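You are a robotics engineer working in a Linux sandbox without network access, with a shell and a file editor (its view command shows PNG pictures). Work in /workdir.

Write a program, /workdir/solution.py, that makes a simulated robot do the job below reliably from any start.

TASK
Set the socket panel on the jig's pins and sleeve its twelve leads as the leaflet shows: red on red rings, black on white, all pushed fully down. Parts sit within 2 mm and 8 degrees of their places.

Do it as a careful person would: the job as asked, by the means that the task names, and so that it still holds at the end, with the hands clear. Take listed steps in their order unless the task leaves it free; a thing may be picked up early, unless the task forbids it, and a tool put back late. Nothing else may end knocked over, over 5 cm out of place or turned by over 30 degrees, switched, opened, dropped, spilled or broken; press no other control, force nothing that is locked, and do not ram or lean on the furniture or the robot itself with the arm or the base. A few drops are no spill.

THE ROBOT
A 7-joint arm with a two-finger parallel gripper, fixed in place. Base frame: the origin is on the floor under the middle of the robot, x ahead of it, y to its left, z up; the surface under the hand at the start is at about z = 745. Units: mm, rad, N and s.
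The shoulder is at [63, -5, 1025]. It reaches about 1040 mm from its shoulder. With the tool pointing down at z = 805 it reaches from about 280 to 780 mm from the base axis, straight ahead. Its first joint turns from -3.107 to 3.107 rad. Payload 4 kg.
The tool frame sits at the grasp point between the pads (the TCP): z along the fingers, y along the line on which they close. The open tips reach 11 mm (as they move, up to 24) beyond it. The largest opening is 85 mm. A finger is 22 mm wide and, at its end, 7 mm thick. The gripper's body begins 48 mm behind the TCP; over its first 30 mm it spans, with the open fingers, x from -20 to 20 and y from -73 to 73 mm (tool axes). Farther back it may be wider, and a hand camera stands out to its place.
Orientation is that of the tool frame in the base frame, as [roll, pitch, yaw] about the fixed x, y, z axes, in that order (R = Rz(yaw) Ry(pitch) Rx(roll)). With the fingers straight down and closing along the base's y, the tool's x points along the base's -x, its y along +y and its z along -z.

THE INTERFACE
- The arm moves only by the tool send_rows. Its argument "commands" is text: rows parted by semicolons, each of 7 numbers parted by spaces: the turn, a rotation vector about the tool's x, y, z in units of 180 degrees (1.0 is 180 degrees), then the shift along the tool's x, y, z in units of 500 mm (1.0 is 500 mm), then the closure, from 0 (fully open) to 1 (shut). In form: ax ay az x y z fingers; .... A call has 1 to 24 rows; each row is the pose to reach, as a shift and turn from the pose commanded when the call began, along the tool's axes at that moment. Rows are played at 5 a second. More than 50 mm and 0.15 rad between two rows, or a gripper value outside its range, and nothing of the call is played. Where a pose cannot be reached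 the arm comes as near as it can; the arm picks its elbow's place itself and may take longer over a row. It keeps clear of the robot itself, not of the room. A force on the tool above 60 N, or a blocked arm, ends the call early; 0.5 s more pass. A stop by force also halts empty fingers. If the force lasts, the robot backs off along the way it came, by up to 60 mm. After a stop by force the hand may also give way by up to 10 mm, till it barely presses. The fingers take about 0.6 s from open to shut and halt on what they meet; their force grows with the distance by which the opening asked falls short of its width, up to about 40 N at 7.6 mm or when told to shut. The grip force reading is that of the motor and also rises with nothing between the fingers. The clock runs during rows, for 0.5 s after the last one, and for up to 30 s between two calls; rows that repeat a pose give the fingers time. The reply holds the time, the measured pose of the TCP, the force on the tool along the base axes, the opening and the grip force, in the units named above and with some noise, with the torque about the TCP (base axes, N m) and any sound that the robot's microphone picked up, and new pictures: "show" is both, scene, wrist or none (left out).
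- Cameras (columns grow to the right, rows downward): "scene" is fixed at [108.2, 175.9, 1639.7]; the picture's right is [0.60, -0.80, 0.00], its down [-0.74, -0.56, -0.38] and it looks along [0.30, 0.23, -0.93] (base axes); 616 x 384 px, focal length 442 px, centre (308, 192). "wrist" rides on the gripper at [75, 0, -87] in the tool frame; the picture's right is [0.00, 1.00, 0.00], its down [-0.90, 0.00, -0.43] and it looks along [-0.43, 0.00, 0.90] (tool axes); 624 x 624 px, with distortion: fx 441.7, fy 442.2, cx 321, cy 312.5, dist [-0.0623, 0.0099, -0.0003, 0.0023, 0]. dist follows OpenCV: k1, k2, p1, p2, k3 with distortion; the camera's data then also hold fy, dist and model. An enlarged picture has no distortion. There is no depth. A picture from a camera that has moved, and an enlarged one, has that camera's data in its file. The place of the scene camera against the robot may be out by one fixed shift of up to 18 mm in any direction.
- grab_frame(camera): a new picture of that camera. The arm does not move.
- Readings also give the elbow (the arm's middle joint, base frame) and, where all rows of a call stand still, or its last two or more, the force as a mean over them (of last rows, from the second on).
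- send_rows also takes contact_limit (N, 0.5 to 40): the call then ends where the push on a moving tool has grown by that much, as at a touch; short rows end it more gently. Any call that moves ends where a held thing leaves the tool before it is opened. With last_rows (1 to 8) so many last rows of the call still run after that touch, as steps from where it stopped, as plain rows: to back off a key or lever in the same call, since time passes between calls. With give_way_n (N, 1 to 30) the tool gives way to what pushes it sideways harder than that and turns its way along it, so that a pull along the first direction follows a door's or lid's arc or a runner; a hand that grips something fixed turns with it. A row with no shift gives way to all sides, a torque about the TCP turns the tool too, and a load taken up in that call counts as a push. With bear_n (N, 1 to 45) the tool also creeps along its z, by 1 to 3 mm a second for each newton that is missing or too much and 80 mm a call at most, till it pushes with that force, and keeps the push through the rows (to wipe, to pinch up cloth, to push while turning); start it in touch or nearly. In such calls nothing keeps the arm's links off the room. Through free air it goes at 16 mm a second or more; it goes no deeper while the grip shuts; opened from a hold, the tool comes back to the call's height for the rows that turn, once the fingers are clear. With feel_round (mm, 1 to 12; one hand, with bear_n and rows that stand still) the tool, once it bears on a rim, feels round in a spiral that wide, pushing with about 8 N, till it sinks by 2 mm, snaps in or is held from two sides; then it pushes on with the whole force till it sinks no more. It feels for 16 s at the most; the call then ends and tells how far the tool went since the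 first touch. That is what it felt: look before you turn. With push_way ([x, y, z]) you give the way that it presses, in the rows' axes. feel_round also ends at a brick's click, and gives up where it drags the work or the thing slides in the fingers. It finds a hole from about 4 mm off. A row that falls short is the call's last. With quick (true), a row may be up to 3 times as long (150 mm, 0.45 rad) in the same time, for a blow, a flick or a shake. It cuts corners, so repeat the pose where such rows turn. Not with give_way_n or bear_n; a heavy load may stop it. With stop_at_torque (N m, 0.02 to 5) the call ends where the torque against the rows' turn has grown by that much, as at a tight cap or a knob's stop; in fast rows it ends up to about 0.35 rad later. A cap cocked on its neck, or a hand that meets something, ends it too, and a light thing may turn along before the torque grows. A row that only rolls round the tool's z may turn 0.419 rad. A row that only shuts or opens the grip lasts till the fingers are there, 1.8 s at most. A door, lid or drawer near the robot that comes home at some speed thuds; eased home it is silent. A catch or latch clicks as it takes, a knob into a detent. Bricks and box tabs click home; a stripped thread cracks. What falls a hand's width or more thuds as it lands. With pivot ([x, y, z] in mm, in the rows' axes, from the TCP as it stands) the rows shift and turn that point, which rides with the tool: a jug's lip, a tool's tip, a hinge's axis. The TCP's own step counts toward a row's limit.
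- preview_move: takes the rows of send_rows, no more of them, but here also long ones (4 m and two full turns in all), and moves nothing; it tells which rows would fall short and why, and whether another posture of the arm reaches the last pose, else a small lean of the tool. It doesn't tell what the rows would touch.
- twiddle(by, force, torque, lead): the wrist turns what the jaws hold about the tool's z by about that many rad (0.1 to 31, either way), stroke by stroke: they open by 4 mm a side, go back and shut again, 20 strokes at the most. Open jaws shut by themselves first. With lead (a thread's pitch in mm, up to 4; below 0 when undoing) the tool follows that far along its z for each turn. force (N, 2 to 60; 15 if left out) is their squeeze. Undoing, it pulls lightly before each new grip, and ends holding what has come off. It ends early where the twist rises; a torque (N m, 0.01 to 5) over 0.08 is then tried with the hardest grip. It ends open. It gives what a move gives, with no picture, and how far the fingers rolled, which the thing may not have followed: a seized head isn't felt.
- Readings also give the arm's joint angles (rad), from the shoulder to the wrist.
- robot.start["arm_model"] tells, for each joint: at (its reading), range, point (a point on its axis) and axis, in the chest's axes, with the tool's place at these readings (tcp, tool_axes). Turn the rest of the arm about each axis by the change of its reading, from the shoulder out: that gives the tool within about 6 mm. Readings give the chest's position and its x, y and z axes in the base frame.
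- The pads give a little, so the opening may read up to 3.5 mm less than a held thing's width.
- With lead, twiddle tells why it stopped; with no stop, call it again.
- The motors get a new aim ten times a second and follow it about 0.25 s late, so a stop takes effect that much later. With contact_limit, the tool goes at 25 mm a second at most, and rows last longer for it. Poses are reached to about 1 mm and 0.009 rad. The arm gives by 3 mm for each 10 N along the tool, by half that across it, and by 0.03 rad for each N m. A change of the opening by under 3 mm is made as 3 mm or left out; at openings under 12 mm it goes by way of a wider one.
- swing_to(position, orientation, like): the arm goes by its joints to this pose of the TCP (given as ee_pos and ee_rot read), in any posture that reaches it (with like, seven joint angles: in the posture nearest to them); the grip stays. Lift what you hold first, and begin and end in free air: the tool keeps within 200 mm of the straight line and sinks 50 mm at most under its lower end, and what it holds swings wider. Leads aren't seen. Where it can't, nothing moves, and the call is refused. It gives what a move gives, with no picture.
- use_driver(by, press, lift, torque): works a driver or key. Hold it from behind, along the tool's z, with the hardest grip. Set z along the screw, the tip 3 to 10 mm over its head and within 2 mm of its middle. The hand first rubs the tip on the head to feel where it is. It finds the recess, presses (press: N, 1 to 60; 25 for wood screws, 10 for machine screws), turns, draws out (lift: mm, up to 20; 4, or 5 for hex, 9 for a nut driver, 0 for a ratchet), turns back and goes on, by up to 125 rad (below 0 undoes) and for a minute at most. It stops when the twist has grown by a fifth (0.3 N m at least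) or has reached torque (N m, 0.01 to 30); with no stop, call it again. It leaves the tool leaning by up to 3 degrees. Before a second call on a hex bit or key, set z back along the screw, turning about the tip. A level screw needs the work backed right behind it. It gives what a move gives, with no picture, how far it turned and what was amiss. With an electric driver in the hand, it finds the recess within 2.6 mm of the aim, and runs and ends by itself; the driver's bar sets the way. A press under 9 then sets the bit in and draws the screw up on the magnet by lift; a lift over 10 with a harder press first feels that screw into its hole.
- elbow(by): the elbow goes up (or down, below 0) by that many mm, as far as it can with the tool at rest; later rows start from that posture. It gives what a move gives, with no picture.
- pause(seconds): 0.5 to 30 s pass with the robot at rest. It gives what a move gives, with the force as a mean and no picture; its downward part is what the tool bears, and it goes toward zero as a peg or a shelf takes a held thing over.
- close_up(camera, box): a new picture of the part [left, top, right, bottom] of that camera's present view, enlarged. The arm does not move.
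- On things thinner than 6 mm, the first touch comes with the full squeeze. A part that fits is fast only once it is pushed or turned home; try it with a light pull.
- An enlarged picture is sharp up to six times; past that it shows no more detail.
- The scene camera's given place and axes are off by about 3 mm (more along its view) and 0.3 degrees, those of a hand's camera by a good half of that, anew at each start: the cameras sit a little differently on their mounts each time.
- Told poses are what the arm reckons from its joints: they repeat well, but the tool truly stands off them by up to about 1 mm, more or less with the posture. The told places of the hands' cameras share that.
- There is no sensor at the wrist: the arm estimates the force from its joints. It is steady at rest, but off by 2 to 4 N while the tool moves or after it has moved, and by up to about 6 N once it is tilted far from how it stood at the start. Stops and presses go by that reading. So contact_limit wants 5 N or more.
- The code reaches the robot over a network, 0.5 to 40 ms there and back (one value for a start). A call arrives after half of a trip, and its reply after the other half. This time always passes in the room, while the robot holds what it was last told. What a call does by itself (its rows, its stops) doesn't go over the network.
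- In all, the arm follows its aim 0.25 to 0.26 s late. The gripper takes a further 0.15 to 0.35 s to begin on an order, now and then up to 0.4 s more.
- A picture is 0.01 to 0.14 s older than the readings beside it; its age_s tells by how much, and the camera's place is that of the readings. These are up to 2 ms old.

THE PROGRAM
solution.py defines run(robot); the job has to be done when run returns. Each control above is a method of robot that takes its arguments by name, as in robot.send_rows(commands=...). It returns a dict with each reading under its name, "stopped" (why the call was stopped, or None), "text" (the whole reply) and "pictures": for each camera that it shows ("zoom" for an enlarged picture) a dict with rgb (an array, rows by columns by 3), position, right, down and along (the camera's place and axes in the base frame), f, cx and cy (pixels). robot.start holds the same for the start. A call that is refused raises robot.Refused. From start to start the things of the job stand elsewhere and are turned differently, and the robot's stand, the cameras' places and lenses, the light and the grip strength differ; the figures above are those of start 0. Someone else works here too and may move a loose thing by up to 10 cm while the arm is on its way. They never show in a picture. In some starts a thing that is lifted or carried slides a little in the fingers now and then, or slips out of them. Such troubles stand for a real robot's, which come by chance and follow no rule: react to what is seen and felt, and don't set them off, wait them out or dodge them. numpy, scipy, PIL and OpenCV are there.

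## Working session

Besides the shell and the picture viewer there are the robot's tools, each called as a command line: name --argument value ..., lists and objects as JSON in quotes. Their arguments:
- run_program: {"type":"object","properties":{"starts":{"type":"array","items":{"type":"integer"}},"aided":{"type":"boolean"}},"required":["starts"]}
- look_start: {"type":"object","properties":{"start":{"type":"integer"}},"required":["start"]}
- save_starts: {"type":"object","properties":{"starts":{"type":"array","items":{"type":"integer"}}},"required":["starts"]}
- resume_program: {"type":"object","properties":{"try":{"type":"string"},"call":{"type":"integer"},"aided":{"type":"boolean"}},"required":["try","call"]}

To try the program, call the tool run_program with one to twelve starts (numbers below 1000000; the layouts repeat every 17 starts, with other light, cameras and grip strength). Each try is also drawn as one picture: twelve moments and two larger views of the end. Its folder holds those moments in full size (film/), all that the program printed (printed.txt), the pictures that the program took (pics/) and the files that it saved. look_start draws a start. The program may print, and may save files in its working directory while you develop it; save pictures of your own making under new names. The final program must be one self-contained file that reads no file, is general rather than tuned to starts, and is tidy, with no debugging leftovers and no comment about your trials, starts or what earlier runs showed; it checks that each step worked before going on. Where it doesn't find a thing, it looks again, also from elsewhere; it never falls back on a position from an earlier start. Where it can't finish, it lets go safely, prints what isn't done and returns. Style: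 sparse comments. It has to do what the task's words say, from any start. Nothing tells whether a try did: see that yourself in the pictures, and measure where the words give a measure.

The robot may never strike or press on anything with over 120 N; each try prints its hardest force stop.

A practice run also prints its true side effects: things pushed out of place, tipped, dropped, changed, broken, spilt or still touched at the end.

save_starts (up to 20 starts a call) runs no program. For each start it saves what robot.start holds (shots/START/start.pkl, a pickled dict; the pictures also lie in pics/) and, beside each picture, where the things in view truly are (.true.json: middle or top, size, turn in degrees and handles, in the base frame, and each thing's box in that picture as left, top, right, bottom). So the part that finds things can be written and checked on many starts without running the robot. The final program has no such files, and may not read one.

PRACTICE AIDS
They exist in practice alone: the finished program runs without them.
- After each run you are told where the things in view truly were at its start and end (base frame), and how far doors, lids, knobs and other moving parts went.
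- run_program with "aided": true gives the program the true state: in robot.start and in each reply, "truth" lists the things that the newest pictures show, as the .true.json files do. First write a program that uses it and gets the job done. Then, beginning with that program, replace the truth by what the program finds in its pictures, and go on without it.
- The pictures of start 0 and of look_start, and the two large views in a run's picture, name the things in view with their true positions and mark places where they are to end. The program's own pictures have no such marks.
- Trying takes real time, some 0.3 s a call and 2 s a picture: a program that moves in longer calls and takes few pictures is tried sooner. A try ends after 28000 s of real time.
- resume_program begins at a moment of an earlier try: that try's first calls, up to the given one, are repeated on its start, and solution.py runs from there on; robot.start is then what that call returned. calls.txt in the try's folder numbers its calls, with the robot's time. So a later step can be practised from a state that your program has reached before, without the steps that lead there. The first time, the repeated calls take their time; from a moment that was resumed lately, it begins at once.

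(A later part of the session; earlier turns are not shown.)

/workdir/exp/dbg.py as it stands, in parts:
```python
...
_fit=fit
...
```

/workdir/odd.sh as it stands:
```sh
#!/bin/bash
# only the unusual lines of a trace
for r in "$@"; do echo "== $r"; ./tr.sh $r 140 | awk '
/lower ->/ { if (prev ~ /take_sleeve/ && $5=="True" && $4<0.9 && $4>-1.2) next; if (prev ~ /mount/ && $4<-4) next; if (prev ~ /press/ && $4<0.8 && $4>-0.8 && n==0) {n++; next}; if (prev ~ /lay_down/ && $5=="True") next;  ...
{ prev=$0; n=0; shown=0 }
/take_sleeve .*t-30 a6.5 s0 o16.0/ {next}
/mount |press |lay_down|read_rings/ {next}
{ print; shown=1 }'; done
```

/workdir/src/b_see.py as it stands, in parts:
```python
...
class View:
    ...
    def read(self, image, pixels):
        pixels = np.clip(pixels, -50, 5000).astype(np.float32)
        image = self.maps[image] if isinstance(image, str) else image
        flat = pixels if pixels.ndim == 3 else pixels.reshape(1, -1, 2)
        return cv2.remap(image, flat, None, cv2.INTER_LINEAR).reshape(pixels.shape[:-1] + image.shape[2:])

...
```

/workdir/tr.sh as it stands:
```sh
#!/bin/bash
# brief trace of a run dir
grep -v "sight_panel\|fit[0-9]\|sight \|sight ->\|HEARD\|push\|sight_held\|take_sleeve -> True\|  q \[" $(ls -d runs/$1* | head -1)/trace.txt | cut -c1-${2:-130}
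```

```bash
cd /workdir; for r in 050_start231 050_start236 050_start114 050_start109 050_start111 050_start244; do ./odd.sh $r | head -70; grep "check_leads ->" runs/$r/trace.txt | tail -1; done 2>&1 | cut -c1-170
```

```text
== 050_start231
[0s #0] stand_clear
[6s #3] survey
[66s #29] inspect [567.4, 446.87, 770.0, 5.5, 0.0]
[82s #38] take_panel G(turn0 t0 a0 s0 o64 m5.0)
 lower -> h -0.30 False off -0.44 0.73 w 64.0
  take_panel -> True w 50.0
[98s #47] set_panel G(turn0 t0 a0 s0 o64 m5.0) [566.55, 446.94, 772.85, 5.5, 0.0]
 lower -> h -0.41 True off -0.48 0.39 w 50.0
  set_panel -> True w 64.8
 [-2.52 -2.48 -2.52 ... -1.58 -1.59 -1.61]
 [-2.57 -2.54 -2.53 ... -1.68 -1.8  -1.9 ]
 ...
 [-0.26 -0.27 -0.26 ... -0.26 -0.28 -0.3 ]
 [-0.28 -0.29 -0.28 ... -0.27 -0.26 -0.27]
 [-0.29 -0.3  -0.28 ... -0.28 -0.26 -0.27]] 1.00 [547.88, 422.74, 817.49, 1.71, 1.56] moved [0.1, -0.06, -0.54, 0.0, -0.02]
 [-2.52 -2.48 -2.52 ... -1.58 -1.59 -1.61]
 [-2.57 -2.54 -2.53 ... -1.68 -1.8  -1.9 ]
 ...
 [-0.26 -0.27 -0.26 ... -0.26 -0.28 -0.3 ]
 [-0.28 -0.29 -0.28 ... -0.27 -0.26 -0.27]
 [-0.29 -0.3  -0.28 ... -0.28 -0.26 -0.27]] 0.38 [548.98, 423.42, 818.32, 1.71, 1.43] moved [1.3, -0.12, -1.01, 0.0, -0.14]
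 [-2.52 -2.48 -2.52 ... -1.58 -1.59 -1.61]
 [-2.57 -2.54 -2.53 ... -1.68 -1.8  -1.9 ]
 ...
 [-0.26 -0.27 -0.26 ... -0.26 -0.28 -0.3 ]
 [-0.28 -0.29 -0.28 ... -0.27 -0.26 -0.27]
 [-0.29 -0.3  -0.28 ... -0.28 -0.26 -0.27]] 1.00 [547.94, 422.28, 818.34, 1.71, 1.56] moved [0.06, 0.22, 1.61, 0.0, -0.01]
 [-2.52 -2.48 -2.52 ... -1.58 -1.59 -1.61]
 [-2.57 -2.54 -2.53 ... -1.68 -1.8  -1.9 ]
 ...
 [-0.26 -0.27 -0.26 ... -0.26 -0.28 -0.3 ]
 [-0.28 -0.29 -0.28 ... -0.27 -0.26 -0.27]
 [-0.29 -0.3  -0.28 ... -0.28 -0.26 -0.27]] 1.00 [547.9, 422.59, 817.77, 1.71, 1.56] moved [0.09, 0.03, 0.18, 0.0, -0.02]
 lower -> h -6.58 False off -0.10 0.37 w 7.3
 [-1.   -0.98 -0.92 ... -2.35 -2.36 -2.38]
 [-0.96 -0.93 -0.89 ... -2.33 -2.37 -2.38]
 ...
 [-0.24 -0.26 -0.25 ... -0.25 -0.22 -0.21]
 [-0.24 -0.25 -0.24 ... -0.23 -0.2  -0.2 ]
 [-0.26 -0.26 -0.24 ... -0.22 -0.22 -0.21]] 0.90 [542.57, 429.56, 818.14, -0.13, 1.54] moved [-0.17, -0.2, -1.07, 0.0, -0.04]
 [-1.   -0.98 -0.92 ... -2.35 -2.36 -2.38]
 [-0.96 -0.93 -0.89 ... -2.33 -2.37 -2.38]
 ...
 [-0.24 -0.26 -0.25 ... -0.25 -0.22 -0.21]
 [-0.24 -0.25 -0.24 ... -0.23 -0.2  -0.2 ]
 [-0.26 -0.26 -0.24 ... -0.22 -0.22 -0.21]] 0.47 [543.0, 428.65, 819.12, -0.13, 1.4] moved [-0.48, -1.01, -1.39, 0.0, -0.18]
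 [-1.   -0.98 -0.92 ... -2.35 -2.36 -2.38]
 [-0.96 -0.93 -0.89 ... -2.33 -2.37 -2.38]
 ...
 [-0.24 -0.26 -0.25 ... -0.25 -0.22 -0.21]
 [-0.24 -0.25 -0.24 ... -0.23 -0.2  -0.2 ]
 [-0.26 -0.26 -0.24 ... -0.22 -0.22 -0.21]] 0.95 [542.12, 429.63, 819.0, -0.13, 1.55] moved [0.12, -0.22, 1.09, 0.0, -0.03]
 [-1.   -0.98 -0.92 ... -2.35 -2.36 -2.38]
 [-0.96 -0.93 -0.89 ... -2.33 -2.37 -2.38]
 ...
 [-0.24 -0.26 -0.25 ... -0.25 -0.22 -0.21]
 [-0.24 -0.25 -0.24 ... -0.23 -0.2  -0.2 ]
 [-0.26 -0.26 -0.24 ... -0.22 -0.22 -0.21]] 0.95 [542.42, 429.59, 818.43, -0.13, 1.54] moved [-0.07, -0.2, -0.35, 0.0, -0.03]
 lower -> h -6.80 False off 0.22 0.27 w 7.3
 [-2.38 -2.36 -2.43 ...  0.16  0.11  0.08]
 [-2.42 -2.42 -2.47 ... -0.11 -0.17 -0.21]
 ...
 [-0.22 -0.23 -0.24 ... -0.24 -0.24 -0.26]
 [-0.22 -0.22 -0.22 ... -0.22 -0.21 -0.21]
 [-0.22 -0.21 -0.2  ... -0.21 -0.21 -0.2 ]] 1.00 [483.11, 501.12, 816.88, -0.26, 1.55] moved [-0.11, -0.04, -0.51, 0.0, -0.02]
 [-2.38 -2.36 -2.43 ...  0.16  0.11  0.08]
 [-2.42 -2.42 -2.47 ... -0.11 -0.17 -0.21]
 ...
 [-0.22 -0.23 -0.24 ... -0.24 -0.24 -0.26]
  check_leads -> [0, 1, 2, 3, 4, 5, 6, 7, 8, 9, 10, 11] [0, 1, 2, 3, 4, 5, 6, 7, 8, 9, 10, 11]
== 050_start236
[0s #0] stand_clear
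[6s #3] survey
[15s #9] inspect [567.82, 376.63, 770.0, 5.5, 0.0]
[38s #15] take_panel G(turn0 t0 a0 s0 o64 m5.0)
 [42s #19] survey
  take_panel -> False w 85.2
[55s #30] inspect [567.7, 376.4, 770.0, 5.5, 0.0]
[72s #36] take_panel G(turn180 t0 a0 s0 o64 m5.0)
 lower -> h 0.30 False off -0.42 -0.24 w 64.0
  take_panel -> True w 50.0
[86s #45] set_panel G(turn180 t0 a0 s0 o64 m5.0) [567.72, 375.13, 773.95, 5.5, 0.0]
 lower -> h -0.41 True off -0.27 -0.08 w 50.0
  set_panel -> True w 63.6
 [-2.8  -2.79 -2.82 ... -1.07 -0.93 -0.88]
 [-2.78 -2.77 -2.78 ... -1.11 -0.95 -0.89]
 ...
 [-0.25 -0.26 -0.28 ... -0.24 -0.25 -0.27]
 [-0.28 -0.27 -0.27 ... -0.23 -0.24 -0.25]
 [-0.3  -0.28 -0.25 ... -0.23 -0.24 -0.25]] 1.00 [549.33, 350.65, 817.98, 1.7, 1.55] moved [0.08, -0.07, -0.58, 0.0, -0.02]
 [-2.8  -2.79 -2.82 ... -1.07 -0.93 -0.88]
 [-2.78 -2.77 -2.78 ... -1.11 -0.95 -0.89]
 ...
 [-0.25 -0.26 -0.28 ... -0.24 -0.25 -0.27]
 [-0.28 -0.27 -0.27 ... -0.23 -0.24 -0.25]
 [-0.3  -0.28 -0.25 ... -0.23 -0.24 -0.25]] 0.48 [549.25, 351.3, 818.8, 1.7, 1.42] moved [0.09, -0.17, -1.06, 0.0, -0.15]
 [-2.8  -2.79 -2.82 ... -1.07 -0.93 -0.88]
 [-2.78 -2.77 -2.78 ... -1.11 -0.95 -0.89]
 ...
 [-0.25 -0.26 -0.28 ... -0.24 -0.25 -0.27]
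 [-0.28 -0.27 -0.27 ... -0.23 -0.24 -0.25]
 [-0.3  -0.28 -0.25 ... -0.23 -0.24 -0.25]] 0.95 [549.41, 350.2, 818.84, 1.7, 1.56] moved [0.06, 0.21, 1.58, 0.0, -0.01]
 [-2.8  -2.79 -2.82 ... -1.07 -0.93 -0.88]
 [-2.78 -2.77 -2.78 ... -1.11 -0.95 -0.89]
 ...
 [-0.25 -0.26 -0.28 ... -0.24 -0.25 -0.27]
 [-0.28 -0.27 -0.27 ... -0.23 -0.24 -0.25]
 [-0.3  -0.28 -0.25 ... -0.23 -0.24 -0.25]] 0.95 [549.35, 350.5, 818.27, 1.7, 1.56] moved [0.06, 0.02, 0.14, 0.0, -0.01]
 lower -> h -6.85 False off -0.10 -1.25 w 7.2
 [-2.24 -2.26 -2.27 ... -1.84 -1.82 -1.81]
 [-2.23 -2.25 -2.27 ... -1.86 -1.85 -1.84]
 ...
 [-0.26 -0.24 -0.22 ... -0.23 -0.24 -0.26]
 [-0.25 -0.23 -0.23 ... -0.24 -0.26 -0.27]
 [-0.24 -0.24 -0.24 ... -0.25 -0.26 -0.27]] 1.00 [563.21, 379.47, 819.33, -0.78, 1.56] moved [-0.0, -0.14, 1.39, 0.0, -0.01]
 [-2.24 -2.26 -2.27 ... -1.84 -1.82 -1.81]
 [-2.23 -2.25 -2.27 ... -1.86 -1.85 -1.84]
 ...
 [-0.26 -0.24 -0.22 ... -0.23 -0.24 -0.26]
 [-0.25 -0.23 -0.23 ... -0.24 -0.26 -0.27]
 [-0.24 -0.24 -0.24 ... -0.25 -0.26 -0.27]] 1.00 [563.56, 379.15, 818.48, -0.78, 1.55] moved [-0.19, 0.07, -0.76, 0.0, -0.02]
 [-2.24 -2.26 -2.27 ... -1.84 -1.82 -1.81]
 [-2.23 -2.25 -2.27 ... -1.86 -1.85 -1.84]
 ...
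 [-0.26 -0.24 -0.22 ... -0.23 -0.24 -0.26]
 [-0.25 -0.23 -0.23 ... -0.24 -0.26 -0.27]
 [-0.24 -0.24 -0.24 ... -0.25 -0.26 -0.27]] 0.84 [562.75, 379.77, 818.87, -0.78, 1.65] moved [0.08, -0.37, 2.22, 0.0, 0.08]
 [-2.24 -2.26 -2.27 ... -1.84 -1.82 -1.81]
 [-2.23 -2.25 -2.27 ... -1.86 -1.85 -1.84]
 ...
 [-0.26 -0.24 -0.22 ... -0.23 -0.24 -0.26]
 [-0.25 -0.23 -0.23 ... -0.24 -0.26 -0.27]
 [-0.24 -0.24 -0.24 ... -0.25 -0.26 -0.27]] 1.00 [563.09, 379.58, 819.62, -0.78, 1.56] moved [0.06, -0.21, 2.11, 0.0, -0.01]
 lower -> h -7.88 False off -0.20 -0.90 w 7.2
 [-0.21 -0.21 -0.21 ...  0.49  0.48  0.49]
 [-0.23 -0.22 -0.21 ...  0.48  0.48  0.48]
 ...
 [-0.21 -0.21 -0.22 ... -0.23 -0.25 -0.26]
 [-0.21 -0.22 -0.23 ... -0.24 -0.25 -0.26]
 [-0.22 -0.23 -0.23 ... -0.25 -0.26 -0.26]] 0.91 [484.79, 429.68, 820.43, -0.27, 1.56] moved [-0.01, -0.05, 0.39, 0.0, -0.01]
  check_leads -> [0, 1, 2, 3, 4, 5, 6, 7, 8, 9, 10, 11] [0, 1, 2, 3, 4, 5, 6, 7, 8, 9, 10, 11]
== 050_start114
[0s #0] stand_clear
[6s #3] survey
[14s #9] take_sleeve red[439.9, 411.2, 760.5, 1.1] G(turn180 t0 a7 s0 o16.0 m4.2)
[61s #29] inspect [362.92, 454.62, 760.5, 0.54, 0.0]
Trouble: the arm fell short.
[105s #54] stand_clear
[107s #55] survey
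[122s #66] inspect [461.11, 412.35, 770.0, 5.5, 0.0]
[144s #73] take_panel G(turn0 t0 a0 s0 o64 m5.0)
 [147s #77] survey
  take_panel -> False w 85.1
[158s #87] inspect [460.78, 411.91, 770.0, 5.5, 0.0]
[176s #93] take_panel G(turn180 t0 a0 s0 o64 m5.0)
 lower -> h -0.50 False off 0.17 -0.46 w 64.4
  take_panel -> True w 50.0
[190s #102] set_panel G(turn180 t0 a0 s0 o64 m5.0) [461.08, 411.24, 772.57, 5.5, 0.0]
 lower -> h 0.22 True off 0.71 -0.29 w 50.0
  set_panel -> True w 64.0
 [-2.39 -2.4  -2.45 ... -2.54 -2.52 -2.51]
 [-2.4  -2.42 -2.45 ... -2.58 -2.6  -2.6 ]
 ...
 [-0.31 -0.31 -0.31 ... -0.29 -0.3  -0.31]
 [-0.32 -0.32 -0.31 ... -0.28 -0.3  -0.31]
 [-0.33 -0.33 -0.33 ... -0.28 -0.29 -0.3 ]] 1.00 [464.73, 407.42, 818.47, 2.36, 1.56] moved [0.05, 0.02, -0.11, 0.0, -0.01]
 [-2.39 -2.4  -2.45 ... -2.54 -2.52 -2.51]
 [-2.4  -2.42 -2.45 ... -2.58 -2.6  -2.6 ]
 ...
 [-0.31 -0.31 -0.31 ... -0.29 -0.3  -0.31]
 [-0.32 -0.32 -0.31 ... -0.28 -0.3  -0.31]
 [-0.33 -0.33 -0.33 ... -0.28 -0.29 -0.3 ]] 1.00 [464.4, 407.73, 817.61, 2.36, 1.55] moved [0.26, -0.19, -2.27, 0.0, -0.02]
 [-2.39 -2.4  -2.45 ... -2.54 -2.52 -2.51]
 [-2.4  -2.42 -2.45 ... -2.58 -2.6  -2.6 ]
 ...
 [-0.31 -0.31 -0.31 ... -0.29 -0.3  -0.31]
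 [-0.32 -0.32 -0.31 ... -0.28 -0.3  -0.31]
 [-0.33 -0.33 -0.33 ... -0.28 -0.29 -0.3 ]] 0.89 [465.1, 406.93, 818.12, 2.36, 1.65] moved [-0.11, 0.07, 0.84, 0.0, 0.08]
 [-2.39 -2.4  -2.45 ... -2.54 -2.52 -2.51]
 [-2.4  -2.42 -2.45 ... -2.58 -2.6  -2.6 ]
 ...
 [-0.31 -0.31 -0.31 ... -0.29 -0.3  -0.31]
 [-0.32 -0.32 -0.31 ... -0.28 -0.3  -0.31]
 [-0.33 -0.33 -0.33 ... -0.28 -0.29 -0.3 ]] 1.00 [464.84, 407.32, 818.76, 2.36, 1.57] moved [-0.01, 0.1, 0.61, 0.0, -0.01]
 lower -> h -7.84 False off -0.11 -0.10 w 6.7
   STOP send_rows stopped in row 1: the held thing left the tool; the commanded pose is now the measured one
Trouble: the arm was stopped: stopped in row 1: the held thing left the tool; the commanded pose is now the measured one.
[277s #162] stand_clear
[280s #164] check_leads
  check_leads -> [1] []
[286s #168] survey
 [-2.63 -2.55 -2.43 ... -1.83 -1.84 -1.85]
 [-2.62 -2.56 -2.43 ... -1.82 -1.82 -1.84]
 ...
 [-0.32 -0.35 -0.34 ... -0.31 -0.33 -0.34]
 [-0.33 -0.36 -0.36 ... -0.32 -0.32 -0.31]
 [-0.33 -0.35 -0.36 ... -0.34 -0.33 -0.31]] 1.00 [456.68, 415.36, 817.89, -0.79, 1.56] moved [-0.05, -0.01, -0.08, 0.0, -0.01]
 [-2.63 -2.55 -2.43 ... -1.83 -1.84 -1.85]
 [-2.62 -2.56 -2.43 ... -1.82 -1.82 -1.84]
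 ...
 [-0.32 -0.35 -0.34 ... -0.31 -0.33 -0.34]
 [-0.33 -0.36 -0.36 ... -0.32 -0.32 -0.31]
 [-0.33 -0.35 -0.36 ... -0.34 -0.33 -0.31]] 0.00 [457.26, 414.83, 819.27, -0.79, 1.57] moved [0.0, 0.0, 0.0, 0.0, 0.0]
 [-2.63 -2.55 -2.43 ... -1.83 -1.84 -1.85]
 [-2.62 -2.56 -2.43 ... -1.82 -1.82 -1.84]
 ...
 [-0.32 -0.35 -0.34 ... -0.31 -0.33 -0.34]
 [-0.33 -0.36 -0.36 ... -0.32 -0.32 -0.31]
 [-0.33 -0.35 -0.36 ... -0.34 -0.33 -0.31]] 0.89 [456.28, 415.81, 817.5, -0.79, 1.64] moved [0.09, -0.09, 0.83, 0.0, 0.08]
 [-2.63 -2.55 -2.43 ... -1.83 -1.84 -1.85]
 [-2.62 -2.56 -2.43 ... -1.82 -1.82 -1.84]
  check_leads -> [0, 1, 2, 3, 4, 5, 6, 7, 8, 9, 10, 11] [0, 1, 2, 3, 4, 5, 6, 7, 8, 9, 10, 11]
== 050_start109
[0s #0] stand_clear
[6s #3] survey
[14s #9] inspect [520.32, 340.62, 760.5, 2.69, 0.0]
[33s #12] roll_out red[520.5, 340.7, 760.5, 2.6] [516.84, 334.1, 787.78, 3.68, 0.0] [-2.91, -5.25, 0.0, 0.0, 0.0]
 lower -> h 0.22 True off -0.71 -0.09 w 0.0
 [59s #24] inspect [519.02, 338.03, 760.5, 2.64, 0.0]
[69s #29] take_sleeve red[518.2, 336.4, 760.5, 2.6] G(turn90 t0 a7 s0 o25.5 m1.9)
[102s #49] inspect [496.71, 376.19, 770.0, 5.5, 0.0]
[119s #58] take_panel G(turn0 t0 a0 s0 o64 m5.0)
 lower -> h -1.00 False off 0.20 0.52 w 64.0
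  take_panel -> True w 50.0
[134s #67] set_panel G(turn0 t0 a0 s0 o64 m5.0) [496.2, 376.58, 773.22, 5.5, 0.0]
 lower -> h -0.27 True off 0.80 -0.04 w 50.0
  set_panel -> True w 64.8
 [-2.55 -2.55 -2.53 ... -2.72 -2.69 -2.71]
 [-2.56 -2.56 -2.54 ... -2.73 -2.7  -2.73]
 ...
 [-0.31 -0.3  -0.3  ... -0.31 -0.3  -0.3 ]
 [-0.3  -0.3  -0.3  ... -0.31 -0.31 -0.3 ]
 [-0.28 -0.29 -0.3  ... -0.3  -0.28 -0.27]] 1.00 [497.6, 367.52, 817.79, 2.22, 1.56] moved [0.2, 0.0, -0.75, 0.0, -0.01]
 [-2.55 -2.55 -2.53 ... -2.72 -2.69 -2.71]
 [-2.56 -2.56 -2.54 ... -2.73 -2.7  -2.73]
 ...
 [-0.31 -0.3  -0.3  ... -0.31 -0.3  -0.3 ]
 [-0.3  -0.3  -0.3  ... -0.31 -0.31 -0.3 ]
 [-0.28 -0.29 -0.3  ... -0.3  -0.28 -0.27]] 0.00 [496.94, 368.11, 819.84, 2.22, 1.57] moved [0.0, 0.0, 0.0, 0.0, 0.0]
 [-2.55 -2.55 -2.53 ... -2.72 -2.69 -2.71]
 [-2.56 -2.56 -2.54 ... -2.73 -2.7  -2.73]
 ...
 [-0.31 -0.3  -0.3  ... -0.31 -0.3  -0.3 ]
 [-0.3  -0.3  -0.3  ... -0.31 -0.31 -0.3 ]
 [-0.28 -0.29 -0.3  ... -0.3  -0.28 -0.27]] 0.95 [497.85, 367.16, 818.66, 2.22, 1.57] moved [-0.0, 0.24, 1.42, 0.0, -0.0]
 [-2.55 -2.55 -2.53 ... -2.72 -2.69 -2.71]
 [-2.56 -2.56 -2.54 ... -2.73 -2.7  -2.73]
 ...
 [-0.31 -0.3  -0.3  ... -0.31 -0.3  -0.3 ]
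 [-0.3  -0.3  -0.3  ... -0.31 -0.31 -0.3 ]
 [-0.28 -0.29 -0.3  ... -0.3  -0.28 -0.27]] 0.95 [497.67, 367.4, 818.08, 2.22, 1.56] moved [0.12, 0.08, -0.03, 0.0, -0.01]
 lower -> h -6.34 False off -0.19 0.85 w 6.7
 [-2.33 -2.35 -2.36 ... -1.97 -1.99 -1.99]
 [-2.29 -2.33 -2.35 ... -1.95 -1.96 -1.97]
 ...
 [-0.29 -0.28 -0.28 ... -0.31 -0.31 -0.31]
 [-0.3  -0.29 -0.27 ... -0.31 -0.3  -0.29]
 [-0.31 -0.3  -0.28 ... -0.29 -0.27 -0.26]] 0.95 [491.63, 380.46, 817.47, -0.78, 1.54] moved [-0.14, -0.04, -0.3, 0.0, -0.02]
 [-2.33 -2.35 -2.36 ... -1.97 -1.99 -1.99]
 [-2.29 -2.33 -2.35 ... -1.95 -1.96 -1.97]
 ...
 [-0.29 -0.28 -0.28 ... -0.31 -0.31 -0.31]
 [-0.3  -0.29 -0.27 ... -0.31 -0.3  -0.29]
 [-0.31 -0.3  -0.28 ... -0.29 -0.27 -0.26]] 0.00 [492.3, 379.97, 819.07, -0.78, 1.57] moved [0.0, 0.0, 0.0, 0.0, 0.0]
 [-2.33 -2.35 -2.36 ... -1.97 -1.99 -1.99]
 [-2.29 -2.33 -2.35 ... -1.95 -1.96 -1.97]
 ...
 [-0.29 -0.28 -0.28 ... -0.31 -0.31 -0.31]
 [-0.3  -0.29 -0.27 ... -0.31 -0.3  -0.29]
 [-0.31 -0.3  -0.28 ... -0.29 -0.27 -0.26]] 0.94 [491.18, 380.85, 817.07, -0.78, 1.63] moved [-0.05, -0.19, 0.6, 0.0, 0.06]
 [-2.33 -2.35 -2.36 ... -1.97 -1.99 -1.99]
 [-2.29 -2.33 -2.35 ... -1.95 -1.96 -1.97]
 ...
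 [-0.29 -0.28 -0.28 ... -0.31 -0.31 -0.31]
 [-0.3  -0.29 -0.27 ... -0.31 -0.3  -0.29]
 [-0.31 -0.3  -0.28 ... -0.29 -0.27 -0.26]] 0.95 [491.52, 380.57, 817.76, -0.78, 1.55] moved [-0.07, -0.11, 0.42, 0.0, -0.02]
 lower -> h -8.02 False off 0.13 0.19 w 7.0
[234s #137] take_sleeve red[523.5, 431.8, 748.5, 2.5] G(turn90 t0 a0 s0 o29.0 m3.2)
 [-2.47 -2.48 -2.5  ... -2.01 -1.97 -1.97]
 [-2.5  -2.52 -2.51 ... -2.02 -2.01 -2.01]
 ...
 [-0.28 -0.27 -0.29 ... -0.28 -0.28 -0.28]
  check_leads -> [0, 1, 2, 3, 4, 5, 6, 7, 8, 9, 10, 11] [0, 1, 2, 3, 4, 5, 6, 7, 8, 9, 10, 11]
== 050_start111
[0s #0] stand_clear
[6s #3] survey
[60s #29] inspect [390.6, 462.44, 760.5, 0.19, 0.0]
[66s #33] take_sleeve black[391.2, 461.4, 760.5, 0.2] G(turn180 t0 a12 s0 o16.0 m3.6)
  take_sleeve -> False w 16.1
[89s #46] inspect [391.15, 461.35, 760.5, 0.19, 0.0]
[130s #70] inspect [389.3, 482.61, 770.0, 5.5, 0.0]
[147s #79] take_panel G(turn0 t0 a0 s0 o64 m5.0)
 lower -> h 0.10 False off -0.74 -0.01 w 64.4
  take_panel -> True w 50.0
[161s #88] set_panel G(turn0 t0 a0 s0 o64 m5.0) [390.03, 482.89, 772.48, 5.5, 0.0]
 lower -> h 0.11 True off 0.30 -0.10 w 50.0
  set_panel -> True w 63.7
 [-2.54 -2.53 -2.57 ... -2.96 -2.94 -2.93]
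 [-2.55 -2.56 -2.6  ... -2.95 -2.94 -2.95]
 ...
 [-0.37 -0.39 -0.39 ... -0.39 -0.37 -0.37]
 [-0.43 -0.42 -0.41 ... -0.39 -0.38 -0.37]
 [-0.45 -0.43 -0.42 ... -0.38 -0.38 -0.37]] 1.00 [394.38, 479.28, 817.15, 2.36, 1.57] moved [0.01, -0.07, -0.35, 0.0, -0.0]
 [-2.54 -2.53 -2.57 ... -2.96 -2.94 -2.93]
 [-2.55 -2.56 -2.6  ... -2.95 -2.94 -2.95]
 ...
 [-0.37 -0.39 -0.39 ... -0.39 -0.37 -0.37]
 [-0.43 -0.42 -0.41 ... -0.39 -0.38 -0.37]
 [-0.45 -0.43 -0.42 ... -0.38 -0.38 -0.37]] 0.00 [393.84, 479.88, 818.79, 2.36, 1.57] moved [0.0, 0.0, 0.0, 0.0, 0.0]
 [-2.54 -2.53 -2.57 ... -2.96 -2.94 -2.93]
 [-2.55 -2.56 -2.6  ... -2.95 -2.94 -2.95]
 ...
 [-0.37 -0.39 -0.39 ... -0.39 -0.37 -0.37]
 [-0.43 -0.42 -0.41 ... -0.39 -0.38 -0.37]
 [-0.45 -0.43 -0.42 ... -0.38 -0.38 -0.37]] 0.88 [394.59, 478.65, 816.83, 2.36, 1.65] moved [-0.32, -0.17, 0.63, 0.0, 0.08]
 [-2.54 -2.53 -2.57 ... -2.96 -2.94 -2.93]
 [-2.55 -2.56 -2.6  ... -2.95 -2.94 -2.95]
 ...
 [-0.37 -0.39 -0.39 ... -0.39 -0.37 -0.37]
 [-0.43 -0.42 -0.41 ... -0.39 -0.38 -0.37]
 [-0.45 -0.43 -0.42 ... -0.38 -0.38 -0.37]] 1.00 [394.41, 479.1, 817.41, 2.36, 1.57] moved [-0.14, -0.07, 0.35, 0.0, 0.0]
 lower -> h -7.95 False off -0.23 -0.22 w 6.6
 [-2.56 -2.57 -2.58 ... -2.89 -2.85 -2.84]
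 [-2.54 -2.58 -2.62 ... -2.9  -2.84 -2.83]
 ...
 [-0.41 -0.41 -0.41 ... -0.38 -0.38 -0.39]
 [-0.42 -0.42 -0.42 ... -0.4  -0.39 -0.41]
 [-0.43 -0.42 -0.42 ... -0.4  -0.39 -0.4 ]] 0.95 [448.29, 424.31, 818.32, 2.36, 1.56] moved [-0.02, -0.02, 0.03, 0.0, -0.01]
 [-2.56 -2.57 -2.58 ... -2.89 -2.85 -2.84]
 [-2.54 -2.58 -2.62 ... -2.9  -2.84 -2.83]
 ...
 [-0.41 -0.41 -0.41 ... -0.38 -0.38 -0.39]
 [-0.42 -0.42 -0.42 ... -0.4  -0.39 -0.41]
 [-0.43 -0.42 -0.42 ... -0.4  -0.39 -0.4 ]] 0.95 [447.97, 424.63, 817.46, 2.36, 1.55] moved [0.2, -0.22, -2.13, 0.0, -0.02]
 [-2.56 -2.57 -2.58 ... -2.89 -2.85 -2.84]
 [-2.54 -2.58 -2.62 ... -2.9  -2.84 -2.83]
 ...
 [-0.41 -0.41 -0.41 ... -0.38 -0.38 -0.39]
 [-0.42 -0.42 -0.42 ... -0.4  -0.39 -0.41]
 [-0.43 -0.42 -0.42 ... -0.4  -0.39 -0.4 ]] 0.88 [448.97, 424.15, 817.98, 2.36, 1.64] moved [0.14, 0.35, 1.0, 0.0, 0.07]
 [-2.56 -2.57 -2.58 ... -2.89 -2.85 -2.84]
 [-2.54 -2.58 -2.62 ... -2.9  -2.84 -2.83]
 ...
 [-0.41 -0.41 -0.41 ... -0.38 -0.38 -0.39]
 [-0.42 -0.42 -0.42 ... -0.4  -0.39 -0.41]
 [-0.43 -0.42 -0.42 ... -0.4  -0.39 -0.4 ]] 0.95 [448.39, 424.2, 818.6, 2.36, 1.57] moved [-0.09, 0.05, 0.75, 0.0, -0.01]
 lower -> h -7.78 False off 0.06 -0.10 w 7.3
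 [-2.5  -2.48 -2.47 ... -2.81 -2.89 -2.92]
 [-2.5  -2.51 -2.53 ... -2.81 -2.87 -2.9 ]
 ...
 [-0.38 -0.39 -0.39 ... -0.35 -0.34 -0.33]
 [-0.4  -0.4  -0.38 ... -0.36 -0.34 -0.31]
 [-0.4  -0.4  -0.37 ... -0.37 -0.33 -0.3 ]] 1.00 [374.57, 496.44, 817.46, 2.37, 1.56] moved [0.07, -0.04, -0.53, 0.0, -0.01]
  check_leads -> [0, 1, 2, 3, 4, 5, 6, 7, 8, 9, 10, 11] [0, 1, 2, 3, 4, 5, 6, 7, 8, 9, 10, 11]
== 050_start244
[0s #0] stand_clear
[6s #3] survey
[15s #9] inspect [523.3, 477.75, 760.5, 2.4, 0.0]
[35s #12] take_sleeve black[523.3, 476.9, 760.5, 2.4] G(turn90 t0 a7 s0 o29.0 m3.1)
[70s #32] take_sleeve red[572.4, 480.5, 760.5, 2.9] G(turn0 t-30 a6.5 s0 o12.5 m2.8)
[108s #53] roll_out black[483.3, 509.1, 760.5, 2.0] [483.29, 509.08, 787.78, 3.58, 0.0] [-18.15, -8.41, 0.0, 0.0, 0.0]
 lower -> h 0.52 True off -0.60 0.07 w 0.0
 [130s #64] inspect [474.21, 504.88, 760.5, 2.0, 0.0]
[138s #69] take_sleeve black[474.5, 505.2, 760.5, 2.0] G(turn180 t-30 a6.5 s0 o12.5 m2.2)
[174s #89] inspect [570.67, 428.14, 760.5, 1.41, 0.0]
[184s #94] roll_out black[570.3, 425.5, 760.5, 1.4] [562.89, 426.72, 787.78, 2.46, 0.0] [-5.92, 0.97, 0.0, 0.0, 0.0]
 lower -> h 0.02 True off -0.16 0.15 w 0.0
 [205s #105] inspect [567.33, 425.99, 760.5, 1.41, 0.0]
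[210s #109] roll_out black[567.7, 426.3, 760.5, 1.4] [563.28, 427.04, 787.78, 2.45, 0.0] [-11.83, 1.99, 0.0, 0.0, 0.0]
 lower -> h -0.08 True off 0.20 -0.30 w 0.0
 [233s #120] inspect [561.8, 427.29, 760.5, 1.4, 0.0]
[238s #124] roll_out black[562.3, 427.0, 760.5, 1.4] [563.8, 426.75, 787.78, 2.45, 0.0] [-23.68, 3.91, 0.0, 0.0, 0.0]
 lower -> h 0.02 True off -0.03 -0.75 w 0.0
 [262s #135] inspect [550.48, 428.96, 760.5, 1.41, 0.0]
[267s #139] take_sleeve black[551.1, 428.9, 760.5, 1.4] G(turn180 t-30 a6.5 s0 o12.5 m2.8)
[303s #159] inspect [531.01, 483.54, 770.0, 5.5, 0.0]
[322s #168] take_panel G(turn0 t0 a0 s0 o64 m5.0)
 lower -> h -0.70 False off 0.30 -0.29 w 64.3
  take_panel -> True w 50.0
[336s #177] set_panel G(turn0 t0 a0 s0 o64 m5.0) [531.39, 483.35, 773.03, 5.5, 0.0]
 lower -> h -0.06 True off 0.41 0.03 w 50.0
  set_panel -> True w 64.9
  take_sleeve -> False w 16.0
[380s #209] inspect [695.4, 391.44, 748.5, 2.99, 0.0]
 [-2.78 -2.78 -2.79 ... -2.48 -2.57 -2.61]
 [-2.82 -2.8  -2.82 ... -2.52 -2.56 -2.61]
 ...
 [-0.3  -0.32 -0.32 ... -0.28 -0.29 -0.3 ]
 [-0.31 -0.31 -0.31 ... -0.28 -0.29 -0.29]
 [-0.31 -0.31 -0.31 ... -0.28 -0.29 -0.29]] 0.89 [513.75, 458.19, 818.02, 1.7, 1.57] moved [0.13, -0.08, -0.66, 0.0, 0.0]
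 [-2.78 -2.78 -2.79 ... -2.48 -2.57 -2.61]
 [-2.82 -2.8  -2.82 ... -2.52 -2.56 -2.61]
 ...
 [-0.3  -0.32 -0.32 ... -0.28 -0.29 -0.3 ]
 [-0.31 -0.31 -0.31 ... -0.28 -0.29 -0.29]
 [-0.31 -0.31 -0.31 ... -0.28 -0.29 -0.29]] 0.53 [514.25, 458.9, 818.59, 1.7, 1.45] moved [0.73, -0.12, -1.38, 0.0, -0.12]
 [-2.78 -2.78 -2.79 ... -2.48 -2.57 -2.61]
 [-2.82 -2.8  -2.82 ... -2.52 -2.56 -2.61]
 ...
 [-0.3  -0.32 -0.32 ... -0.28 -0.29 -0.3 ]
 [-0.31 -0.31 -0.31 ... -0.28 -0.29 -0.29]
 [-0.31 -0.31 -0.31 ... -0.28 -0.29 -0.29]] 1.00 [513.93, 457.77, 818.86, 1.7, 1.58] moved [0.22, 0.25, 1.49, 0.0, 0.01]
 [-2.78 -2.78 -2.79 ... -2.48 -2.57 -2.61]
 [-2.82 -2.8  -2.82 ... -2.52 -2.56 -2.61]
 ...
 [-0.3  -0.32 -0.32 ... -0.28 -0.29 -0.3 ]
 [-0.31 -0.31 -0.31 ... -0.28 -0.29 -0.29]
 [-0.31 -0.31 -0.31 ... -0.28 -0.29 -0.29]] 0.89 [513.77, 458.04, 818.31, 1.7, 1.57] moved [0.12, 0.02, 0.07, 0.0, 0.0]
 lower -> h -7.47 False off 0.13 0.03 w 7.1
 [-0.34 -0.34 -0.36 ... -2.69 -2.7  -2.71]
 [-0.35 -0.35 -0.35 ... -2.71 -2.68 -2.7 ]
 ...
 [-0.32 -0.32 -0.32 ... -0.31 -0.3  -0.31]
 [-0.31 -0.31 -0.32 ... -0.31 -0.31 -0.32]
 [-0.31 -0.3  -0.31 ... -0.31 -0.31 -0.31]] 1.00 [543.04, 400.18, 818.61, 1.7, 1.56] moved [0.11, -0.03, -0.17, 0.0, -0.01]
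 [-0.34 -0.34 -0.36 ... -2.69 -2.7  -2.71]
 [-0.35 -0.35 -0.35 ... -2.71 -2.68 -2.7 ]
 ...
 [-0.32 -0.32 -0.32 ... -0.31 -0.3  -0.31]
 [-0.31 -0.31 -0.32 ... -0.31 -0.31 -0.32]
 [-0.31 -0.3  -0.31 ... -0.31 -0.31 -0.31]] 0.21 [542.19, 401.01, 821.21, 1.7, 1.54] moved [-0.63, 0.06, 1.12, 0.0, -0.03]
 [-0.34 -0.34 -0.36 ... -2.69 -2.7  -2.71]
 [-0.35 -0.35 -0.35 ... -2.71 -2.68 -2.7 ]
 ...
  check_leads -> [0, 1, 2, 3, 4, 5, 6, 7, 8, 9, 10, 11] [0, 1, 2, 3, 4, 5, 6, 7, 8, 9, 10, 11]
```

```bash
cd /workdir; ls runs/050_start114 | grep -v "^fit\|^state" ; ls runs/050_start114/film; cat runs/050_start114/printed.txt | tail -30 | cut -c1-250; cat exp/dbg.py
```

```text
calls.txt
film
film.png
pics
printed.txt
solution.py
trace.txt
00_0s.png
01_47s.png
02_87s.png
03_112s.png
04_178s.png
05_250s.png
06_349s.png
07_479s.png
08_658s.png
09_778s.png
10_911s.png
11_1035s.png
Trouble: the arm fell short.
Trouble: the arm was stopped: stopped in row 1: the held thing left the tool; the commande
Trouble: the arm was stopped: stopped in row 5: the held thing left the tool; the commande

# ======== dev only
import pickle, time as _time, traceback
np.set_printoptions(precision=2, suppress=True, linewidth=200)
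import builtins
_TR=open('trace.txt','w',buffering=1) if __name__!='__main__' else None
def print(*a,**k):
    if _TR is None: return builtins.print(*a,**k)
    builtins.print(*a,file=_TR)
    if a and isinstance(a[0],str) and a[0].startswith(('Trouble','Not done','RES')): builtins.print(str(a[0])[:90],*a[1:])
_N=[0]; _ARM=[None]; SAVE=True; _T0=_time.time()
def _fmt(v):
    if isinstance(v,np.ndarray): return str(np.round(v,2).tolist()) if v.size<8 else f'arr{v.shape}'
    if isinstance(v,(float,np.floating)): return f'{v:.2f}'
    if isinstance(v,Sleeve): return f'{v.colour}{"^"*int(v.upright)}{np.round(v.place[:4],1).tolist()}'
    if isinstance(v,Grasp): return f'G(turn{np.degrees(v.turn):.0f} t{np.degrees(v.tilt):.0f} a{v.ahead} s{v.aside} o{v.opening} m{v.margin:.1f})'
    if isinstance(v,(tuple,list)): return '('+','.join(map(_fmt,v))+')' if len(v)<7 else f'list{len(v)}'
    if isinstance(v,(View,World,Arm)): return type(v).__name__
    return str(v)
_D=[0]
def _trace(cls,name,pre=True):
    f=getattr(cls,name)
    def g(self,*a,**k):
        arm=self if isinstance(self,Arm) else self.arm; _ARM[0]=arm
        if pre: print(' '*_D[0]+f"[{arm.reply.get('time',0):.0f}s #{_CALLS[0]}] {name}",*map(_fmt,a))
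        if isinstance(self,Job) and (_D[0]==0 or name in('take_panel','set_panel')): _dump(self)
        _D[0]+=1
        try: r=f(self,*a,**k)
        finally: _D[0]-=1
        if not pre: print(' '*_D[0]+f'{name} ->',_fmt(r),'w',arm.width,'F',arm.reply.get('force'))
        elif name=='check_leads': print(' '*_D[0]+'  check_leads ->',sorted(self.world.sleeved),sorted(self.pressed))
        elif r is not None and not isinstance(r,View): print(' '*_D[0]+f'  {name} ->',_fmt(r),'w',arm.width)
        return r
    setattr(cls,name,g)
for _n in ('survey','inspect','take_sleeve','lay_down','roll_out','sight','take_panel','set_panel','mount','press','recover','read_rings','search','sight_held','has_entered','check_leads','push','stand_clear','search_panel','right_panel','free_panel','lay_panel','sight_panel'):
    if hasattr(Job,_n): _trace(Job,_n)
_lower=Arm.lower
def _l(self,goal,point,*a):
    r=_lower(self,goal,point,*a); e=self.where(point)-tool_point(goal,point)
    print(' '*_D[0]+f'lower -> h {r[0]:.2f} {r[1]} off {e@direction(goal[3]):.2f} {e@direction(goal[3]+np.pi/2):.2f} w {self.width}'); return r
Arm.lower=_l
_CALLS=[0]
_go=Job.go
DROP=dict(p=0,lo=0.4,n=0,rng=np.random.default_rng(0),panel=0)
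def _g(self,*goals,load=()):
    if not goals: return _go(self)
    goal=goals[0]
    sleeve=self.held and isinstance(self.held[0],Sleeve)
    if (sleeve and goal[4]>0.9 and DROP['n']>0 and DROP['rng'].random()<DROP['p']) or (len(load) and DROP['panel']>0 and apart(goal,self.world.jig)<70):
        DROP['n' if sleeve else 'panel']-=1
        path=next(p for p in routes(self.arm,self.world,goal,load) if self.arm.can_follow(p)); k=min(len(path),int(len(path)*DROP['rng'].uniform(DROP['lo'],1.1))); arm=self.arm
        arm.play(path[:k]); print('RES drop at',to_local(self.world.jig,arm.position).round(),k,len(path)); arm.opening=self.held[1].opening+4; arm.play([arm.aim]*3); self.held=None
        raise Trouble('test drop')
    r=_go(self,*goals,load=load); q=self.arm.posture(r)[0]
    if r is not goal: print('   OTHER GOAL',_fmt(r))
    if JOINTS or q is None or np.abs(q-self.arm.joints).max()>1.0: print(' '*_D[0]+'  q',_fmt(self.arm.joints),'planned',_fmt(q))
    return r
Job.go=_g; JOINTS=False
class _Rb:
    def __init__(s,r): s.r=r
    def __getattr__(s,n):
        v=getattr(s.r,n)
        if n in('start','Refused'): return v
        def g(**k):
            _CALLS[0]+=1; r=v(**k)
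            if r.get('stopped') and 'contact_limit' not in k: print('   STOP',n,r['stopped'])
            if n=='preview_move' and r.get('would fall short'): print('   PREVIEW',r['would fall short'].split('(row')[-1][:110],_ARM[0].joints if _ARM[0] else '')
            if 'heard' in r['text']: print('   HEARD',[l for l in r['text'].split('\n') if 'heard' in l],r.get('heard'))
            return r
        return g
_fit=fit
def fit(views,outline,name,guess,spread,reaches):
    p,s=_fit(views,outline,name,guess,spread,reaches)
    if SAVE and len(views)==1 and reaches[-1]<1 and _D[0]>=0:
        v=views[0]; e=outline(to_local(p,v.centre)) if callable(outline) else outline
        im=np.ascontiguousarray(np.clip(v.rgb[:,:,::-1]*1.3,0,255).astype(np.uint8)); P=to_world(p,e[:,0])
        for u,ok in zip(v.project(P),v.sees(P)):
            if np.abs(u).max()<3000: cv2.circle(im,(int(u[0]*16),int(u[1]*16)),20,(0,255,255) if ok else (255,90,0),-1,cv2.LINE_AA,4)
        _N[0]+=1; cv2.putText(im,f'{_N[0]} {name} {s:.2f}',(4,22),0,.7,(255,255,255),2); cv2.imwrite(f'fit{_N[0]:03d}.jpg',im)
        print(' '*_D[0]+f'  fit{_N[0]} {name} {s:.2f}',_fmt(p),'moved',_fmt(p-guess))
    return p,s

def _plain(o): return {k:v for k,v in o.__dict__.items() if k not in('robot','arm','world','reply','lens','sleeves','grid','failed','failures','to_edge','to_clutter')}
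def _dump(job):
    w=job.world; L=job.arm.lens
    J=_plain(job); h=J.pop('held'); J['held']=None
    H=h and (_plain(h[0]) if isinstance(h[0],Sleeve) else h[0],_plain(h[1]))
    d=dict(job=J,held=H,arm=_plain(job.arm),world=_plain(w),sleeves=[_plain(s) for s in w.sleeves],lens={k:getattr(L,k) for k in('centre','axes','focal','middle','dist','size')},calls=_CALLS[0])
    if w.grid is not None: d['grid']=(dict(w.grid.__dict__),np.clip(w.to_edge,0,120).astype(np.int8),np.clip(w.to_clutter,-120,120).astype(np.int8))
    import zlib; open(f'state{_CALLS[0]:04d}.bin','wb').write(zlib.compress(pickle.dumps(d)))
def _restore(robot,blob):
    import zlib; d=pickle.loads(zlib.decompress(blob)); N=lambda c:c.__new__(c)
    job=N(Job); job.__dict__.update(d['job']); job.robot=robot; job.arm=a=N(Arm); a.__dict__.update(d['arm']); a.robot=robot; a.reply={}
    a.lens=N(View); a.lens.__dict__.update(d['lens']); job.world=w=World(); w.__dict__.update(d['world']); _CALLS[0]=d['calls']
    for x in d['sleeves']: s=Sleeve(0,x['place']); s.__dict__.update(x); w.sleeves.append(s)
    if d.get('held'):
        a0,g0=d['held']; g=N(Grasp); g.__dict__.update(g0)
        if isinstance(a0,dict): s=Sleeve(0,a0['place']); s.__dict__.update(a0); a0=s
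        job.held=a0,g
    if 'grid' in d: w.grid=N(Grid); w.grid.__dict__.update(d['grid'][0]); w.to_edge,w.to_clutter=(x.astype(float) for x in d['grid'][1:])
    return job

_run=run
def run(robot): _run(_Rb(robot))
```

```bash
cd /workdir; python - <<'E'
s=open('exp/dbg.py').read()
s=s.replace("    p,s=_fit(views,outline,name,guess,spread,reaches)\n","    p,s=_fit(views,outline,name,guess,spread,reaches); name=name if isinstance(name,str) else 'img'\n")
open('exp/dbg.py','w').write(s)
E
for r in runs/050_*; do grep -v '^ \[-\|^ \[ \|^ \.\.\.\|^ \[[0-9]\.' $r/trace.txt > /tmp/t.txt; cp /tmp/t.txt $r/trace.txt; done
head -40 runs/050_start114/trace.txt | cut -c1-200; sed -n 44,56p runs/050_start114/calls.txt | cut -c1-330
```

```text
[0s #0] stand_clear
  fit1 dark 0.91 [0.0, -2.16, -2.75, 0.0, 0.0] moved [0.0, -2.16, -2.75, 0.0, 0.0]
[6s #3] survey
[14s #9] take_sleeve red[439.9, 411.2, 760.5, 1.1] G(turn180 t0 a7 s0 o16.0 m4.2)
 [37s #13] sight red[439.9, 411.2, 760.5, 1.1]
    fit2 red 1.00 [440.34, 410.32, 760.5, 1.15, 0.0] moved [-0.01, -0.0, 0.0, 0.0, 0.0]
   sight -> [440.34, 410.32, 760.5, 1.15, 0.0] w 15.5
 lower -> h -0.45 True off -0.42 0.30 w 15.5
  take_sleeve -> True w 7.0
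[50s #22] lay_down
   q [1.1, 0.95, 1.06, 1.66, -0.92, 1.11, -1.78] planned [0.51, 0.72, -0.0, 1.63, 0.0, 0.79, -2.53]
 lower -> h -0.45 True off -0.01 0.08 w 7.0
[61s #29] inspect [362.92, 454.62, 760.5, 0.54, 0.0]
   fit3 white 0.90 [461.41, 411.34, 770.0, 5.5, 0.0] moved [0.79, -0.4, 0.0, 0.0, 0.0]
[70s #34] take_sleeve black[363.1, 454.3, 760.5, 0.5] G(turn180 t-30 a6.5 s0 o16.0 m2.6)
 [82s #38] sight black[363.1, 454.3, 760.5, 0.5]
    fit4 black 1.00 [362.74, 454.07, 760.5, 0.55, 0.0] moved [-0.01, 0.0, 0.0, 0.0, 0.0]
   sight -> [362.74, 454.07, 760.5, 0.55, 0.0] w 15.5
 lower -> h -0.91 True off 0.47 -0.52 w 15.5
  take_sleeve -> True w 6.7
[95s #47] lay_down
 lower -> h -0.47 True off -0.14 -0.03 w 6.7
Trouble: the arm fell short.
[105s #54] stand_clear
[107s #55] survey
[122s #66] inspect [461.11, 412.35, 770.0, 5.5, 0.0]
   fit5 white 0.92 [460.39, 411.93, 770.0, 5.5, 0.0] moved [-0.72, -0.43, 0.0, 0.0, 0.0]
  fit6 white 0.88 [460.94, 411.35, 770.21, 5.5, 0.0] moved [0.55, -0.58, 0.21, -0.0, 0.0]
[144s #73] take_panel G(turn0 t0 a0 s0 o64 m5.0)
 [147s #76] sight_panel [376.75, 324.05, 756.75, 5.52, 0.0, 0.0]
    fit7 ring 0.12 [378.8, 324.4, 757.75, 5.53, 0.0, -0.02] moved [0.27, 0.11, 0.24, 0.01, -0.0, -0.0]
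 [147s #77] survey
  take_panel -> False w 85.1
[158s #87] inspect [460.78, 411.91, 770.0, 5.5, 0.0]
   fit8 white 0.92 [460.73, 411.76, 770.0, 5.5, 0.0] moved [-0.05, -0.14, 0.0, 0.0, 0.0]
  fit9 white 0.83 [461.08, 411.24, 769.87, 5.5, 0.0] moved [0.35, -0.53, -0.13, -0.0, 0.0]
[176s #93] take_panel G(turn180 t0 a0 s0 o64 m5.0)
 [180s #96] sight_panel [348.15, 312.55, 756.75, 5.52, 0.0, 0.0]
    fit10 ring 0.99 [348.01, 312.4, 756.59, 5.52, -0.0, -0.0] moved [-0.0, 0.0, -0.01, -0.0, 0.0, 0.0]
   sight_panel -> [348.01, 312.4, 756.59, 5.52, -0.0, -0.0] w 64.4
44 90.4 s send_rows
45 91.5 s send_rows
46 93.3 s send_rows
47 95.0 s send_rows
48 95.0 s preview_move
49 96.8 s send_rows
50 99.1 s send_rows
51 101.1 s send_rows
52 102.2 s send_rows
53 103.7 s send_rows
54 105.1 s send_rows
55 107.3 s send_rows
56 107.3 s preview_move
```

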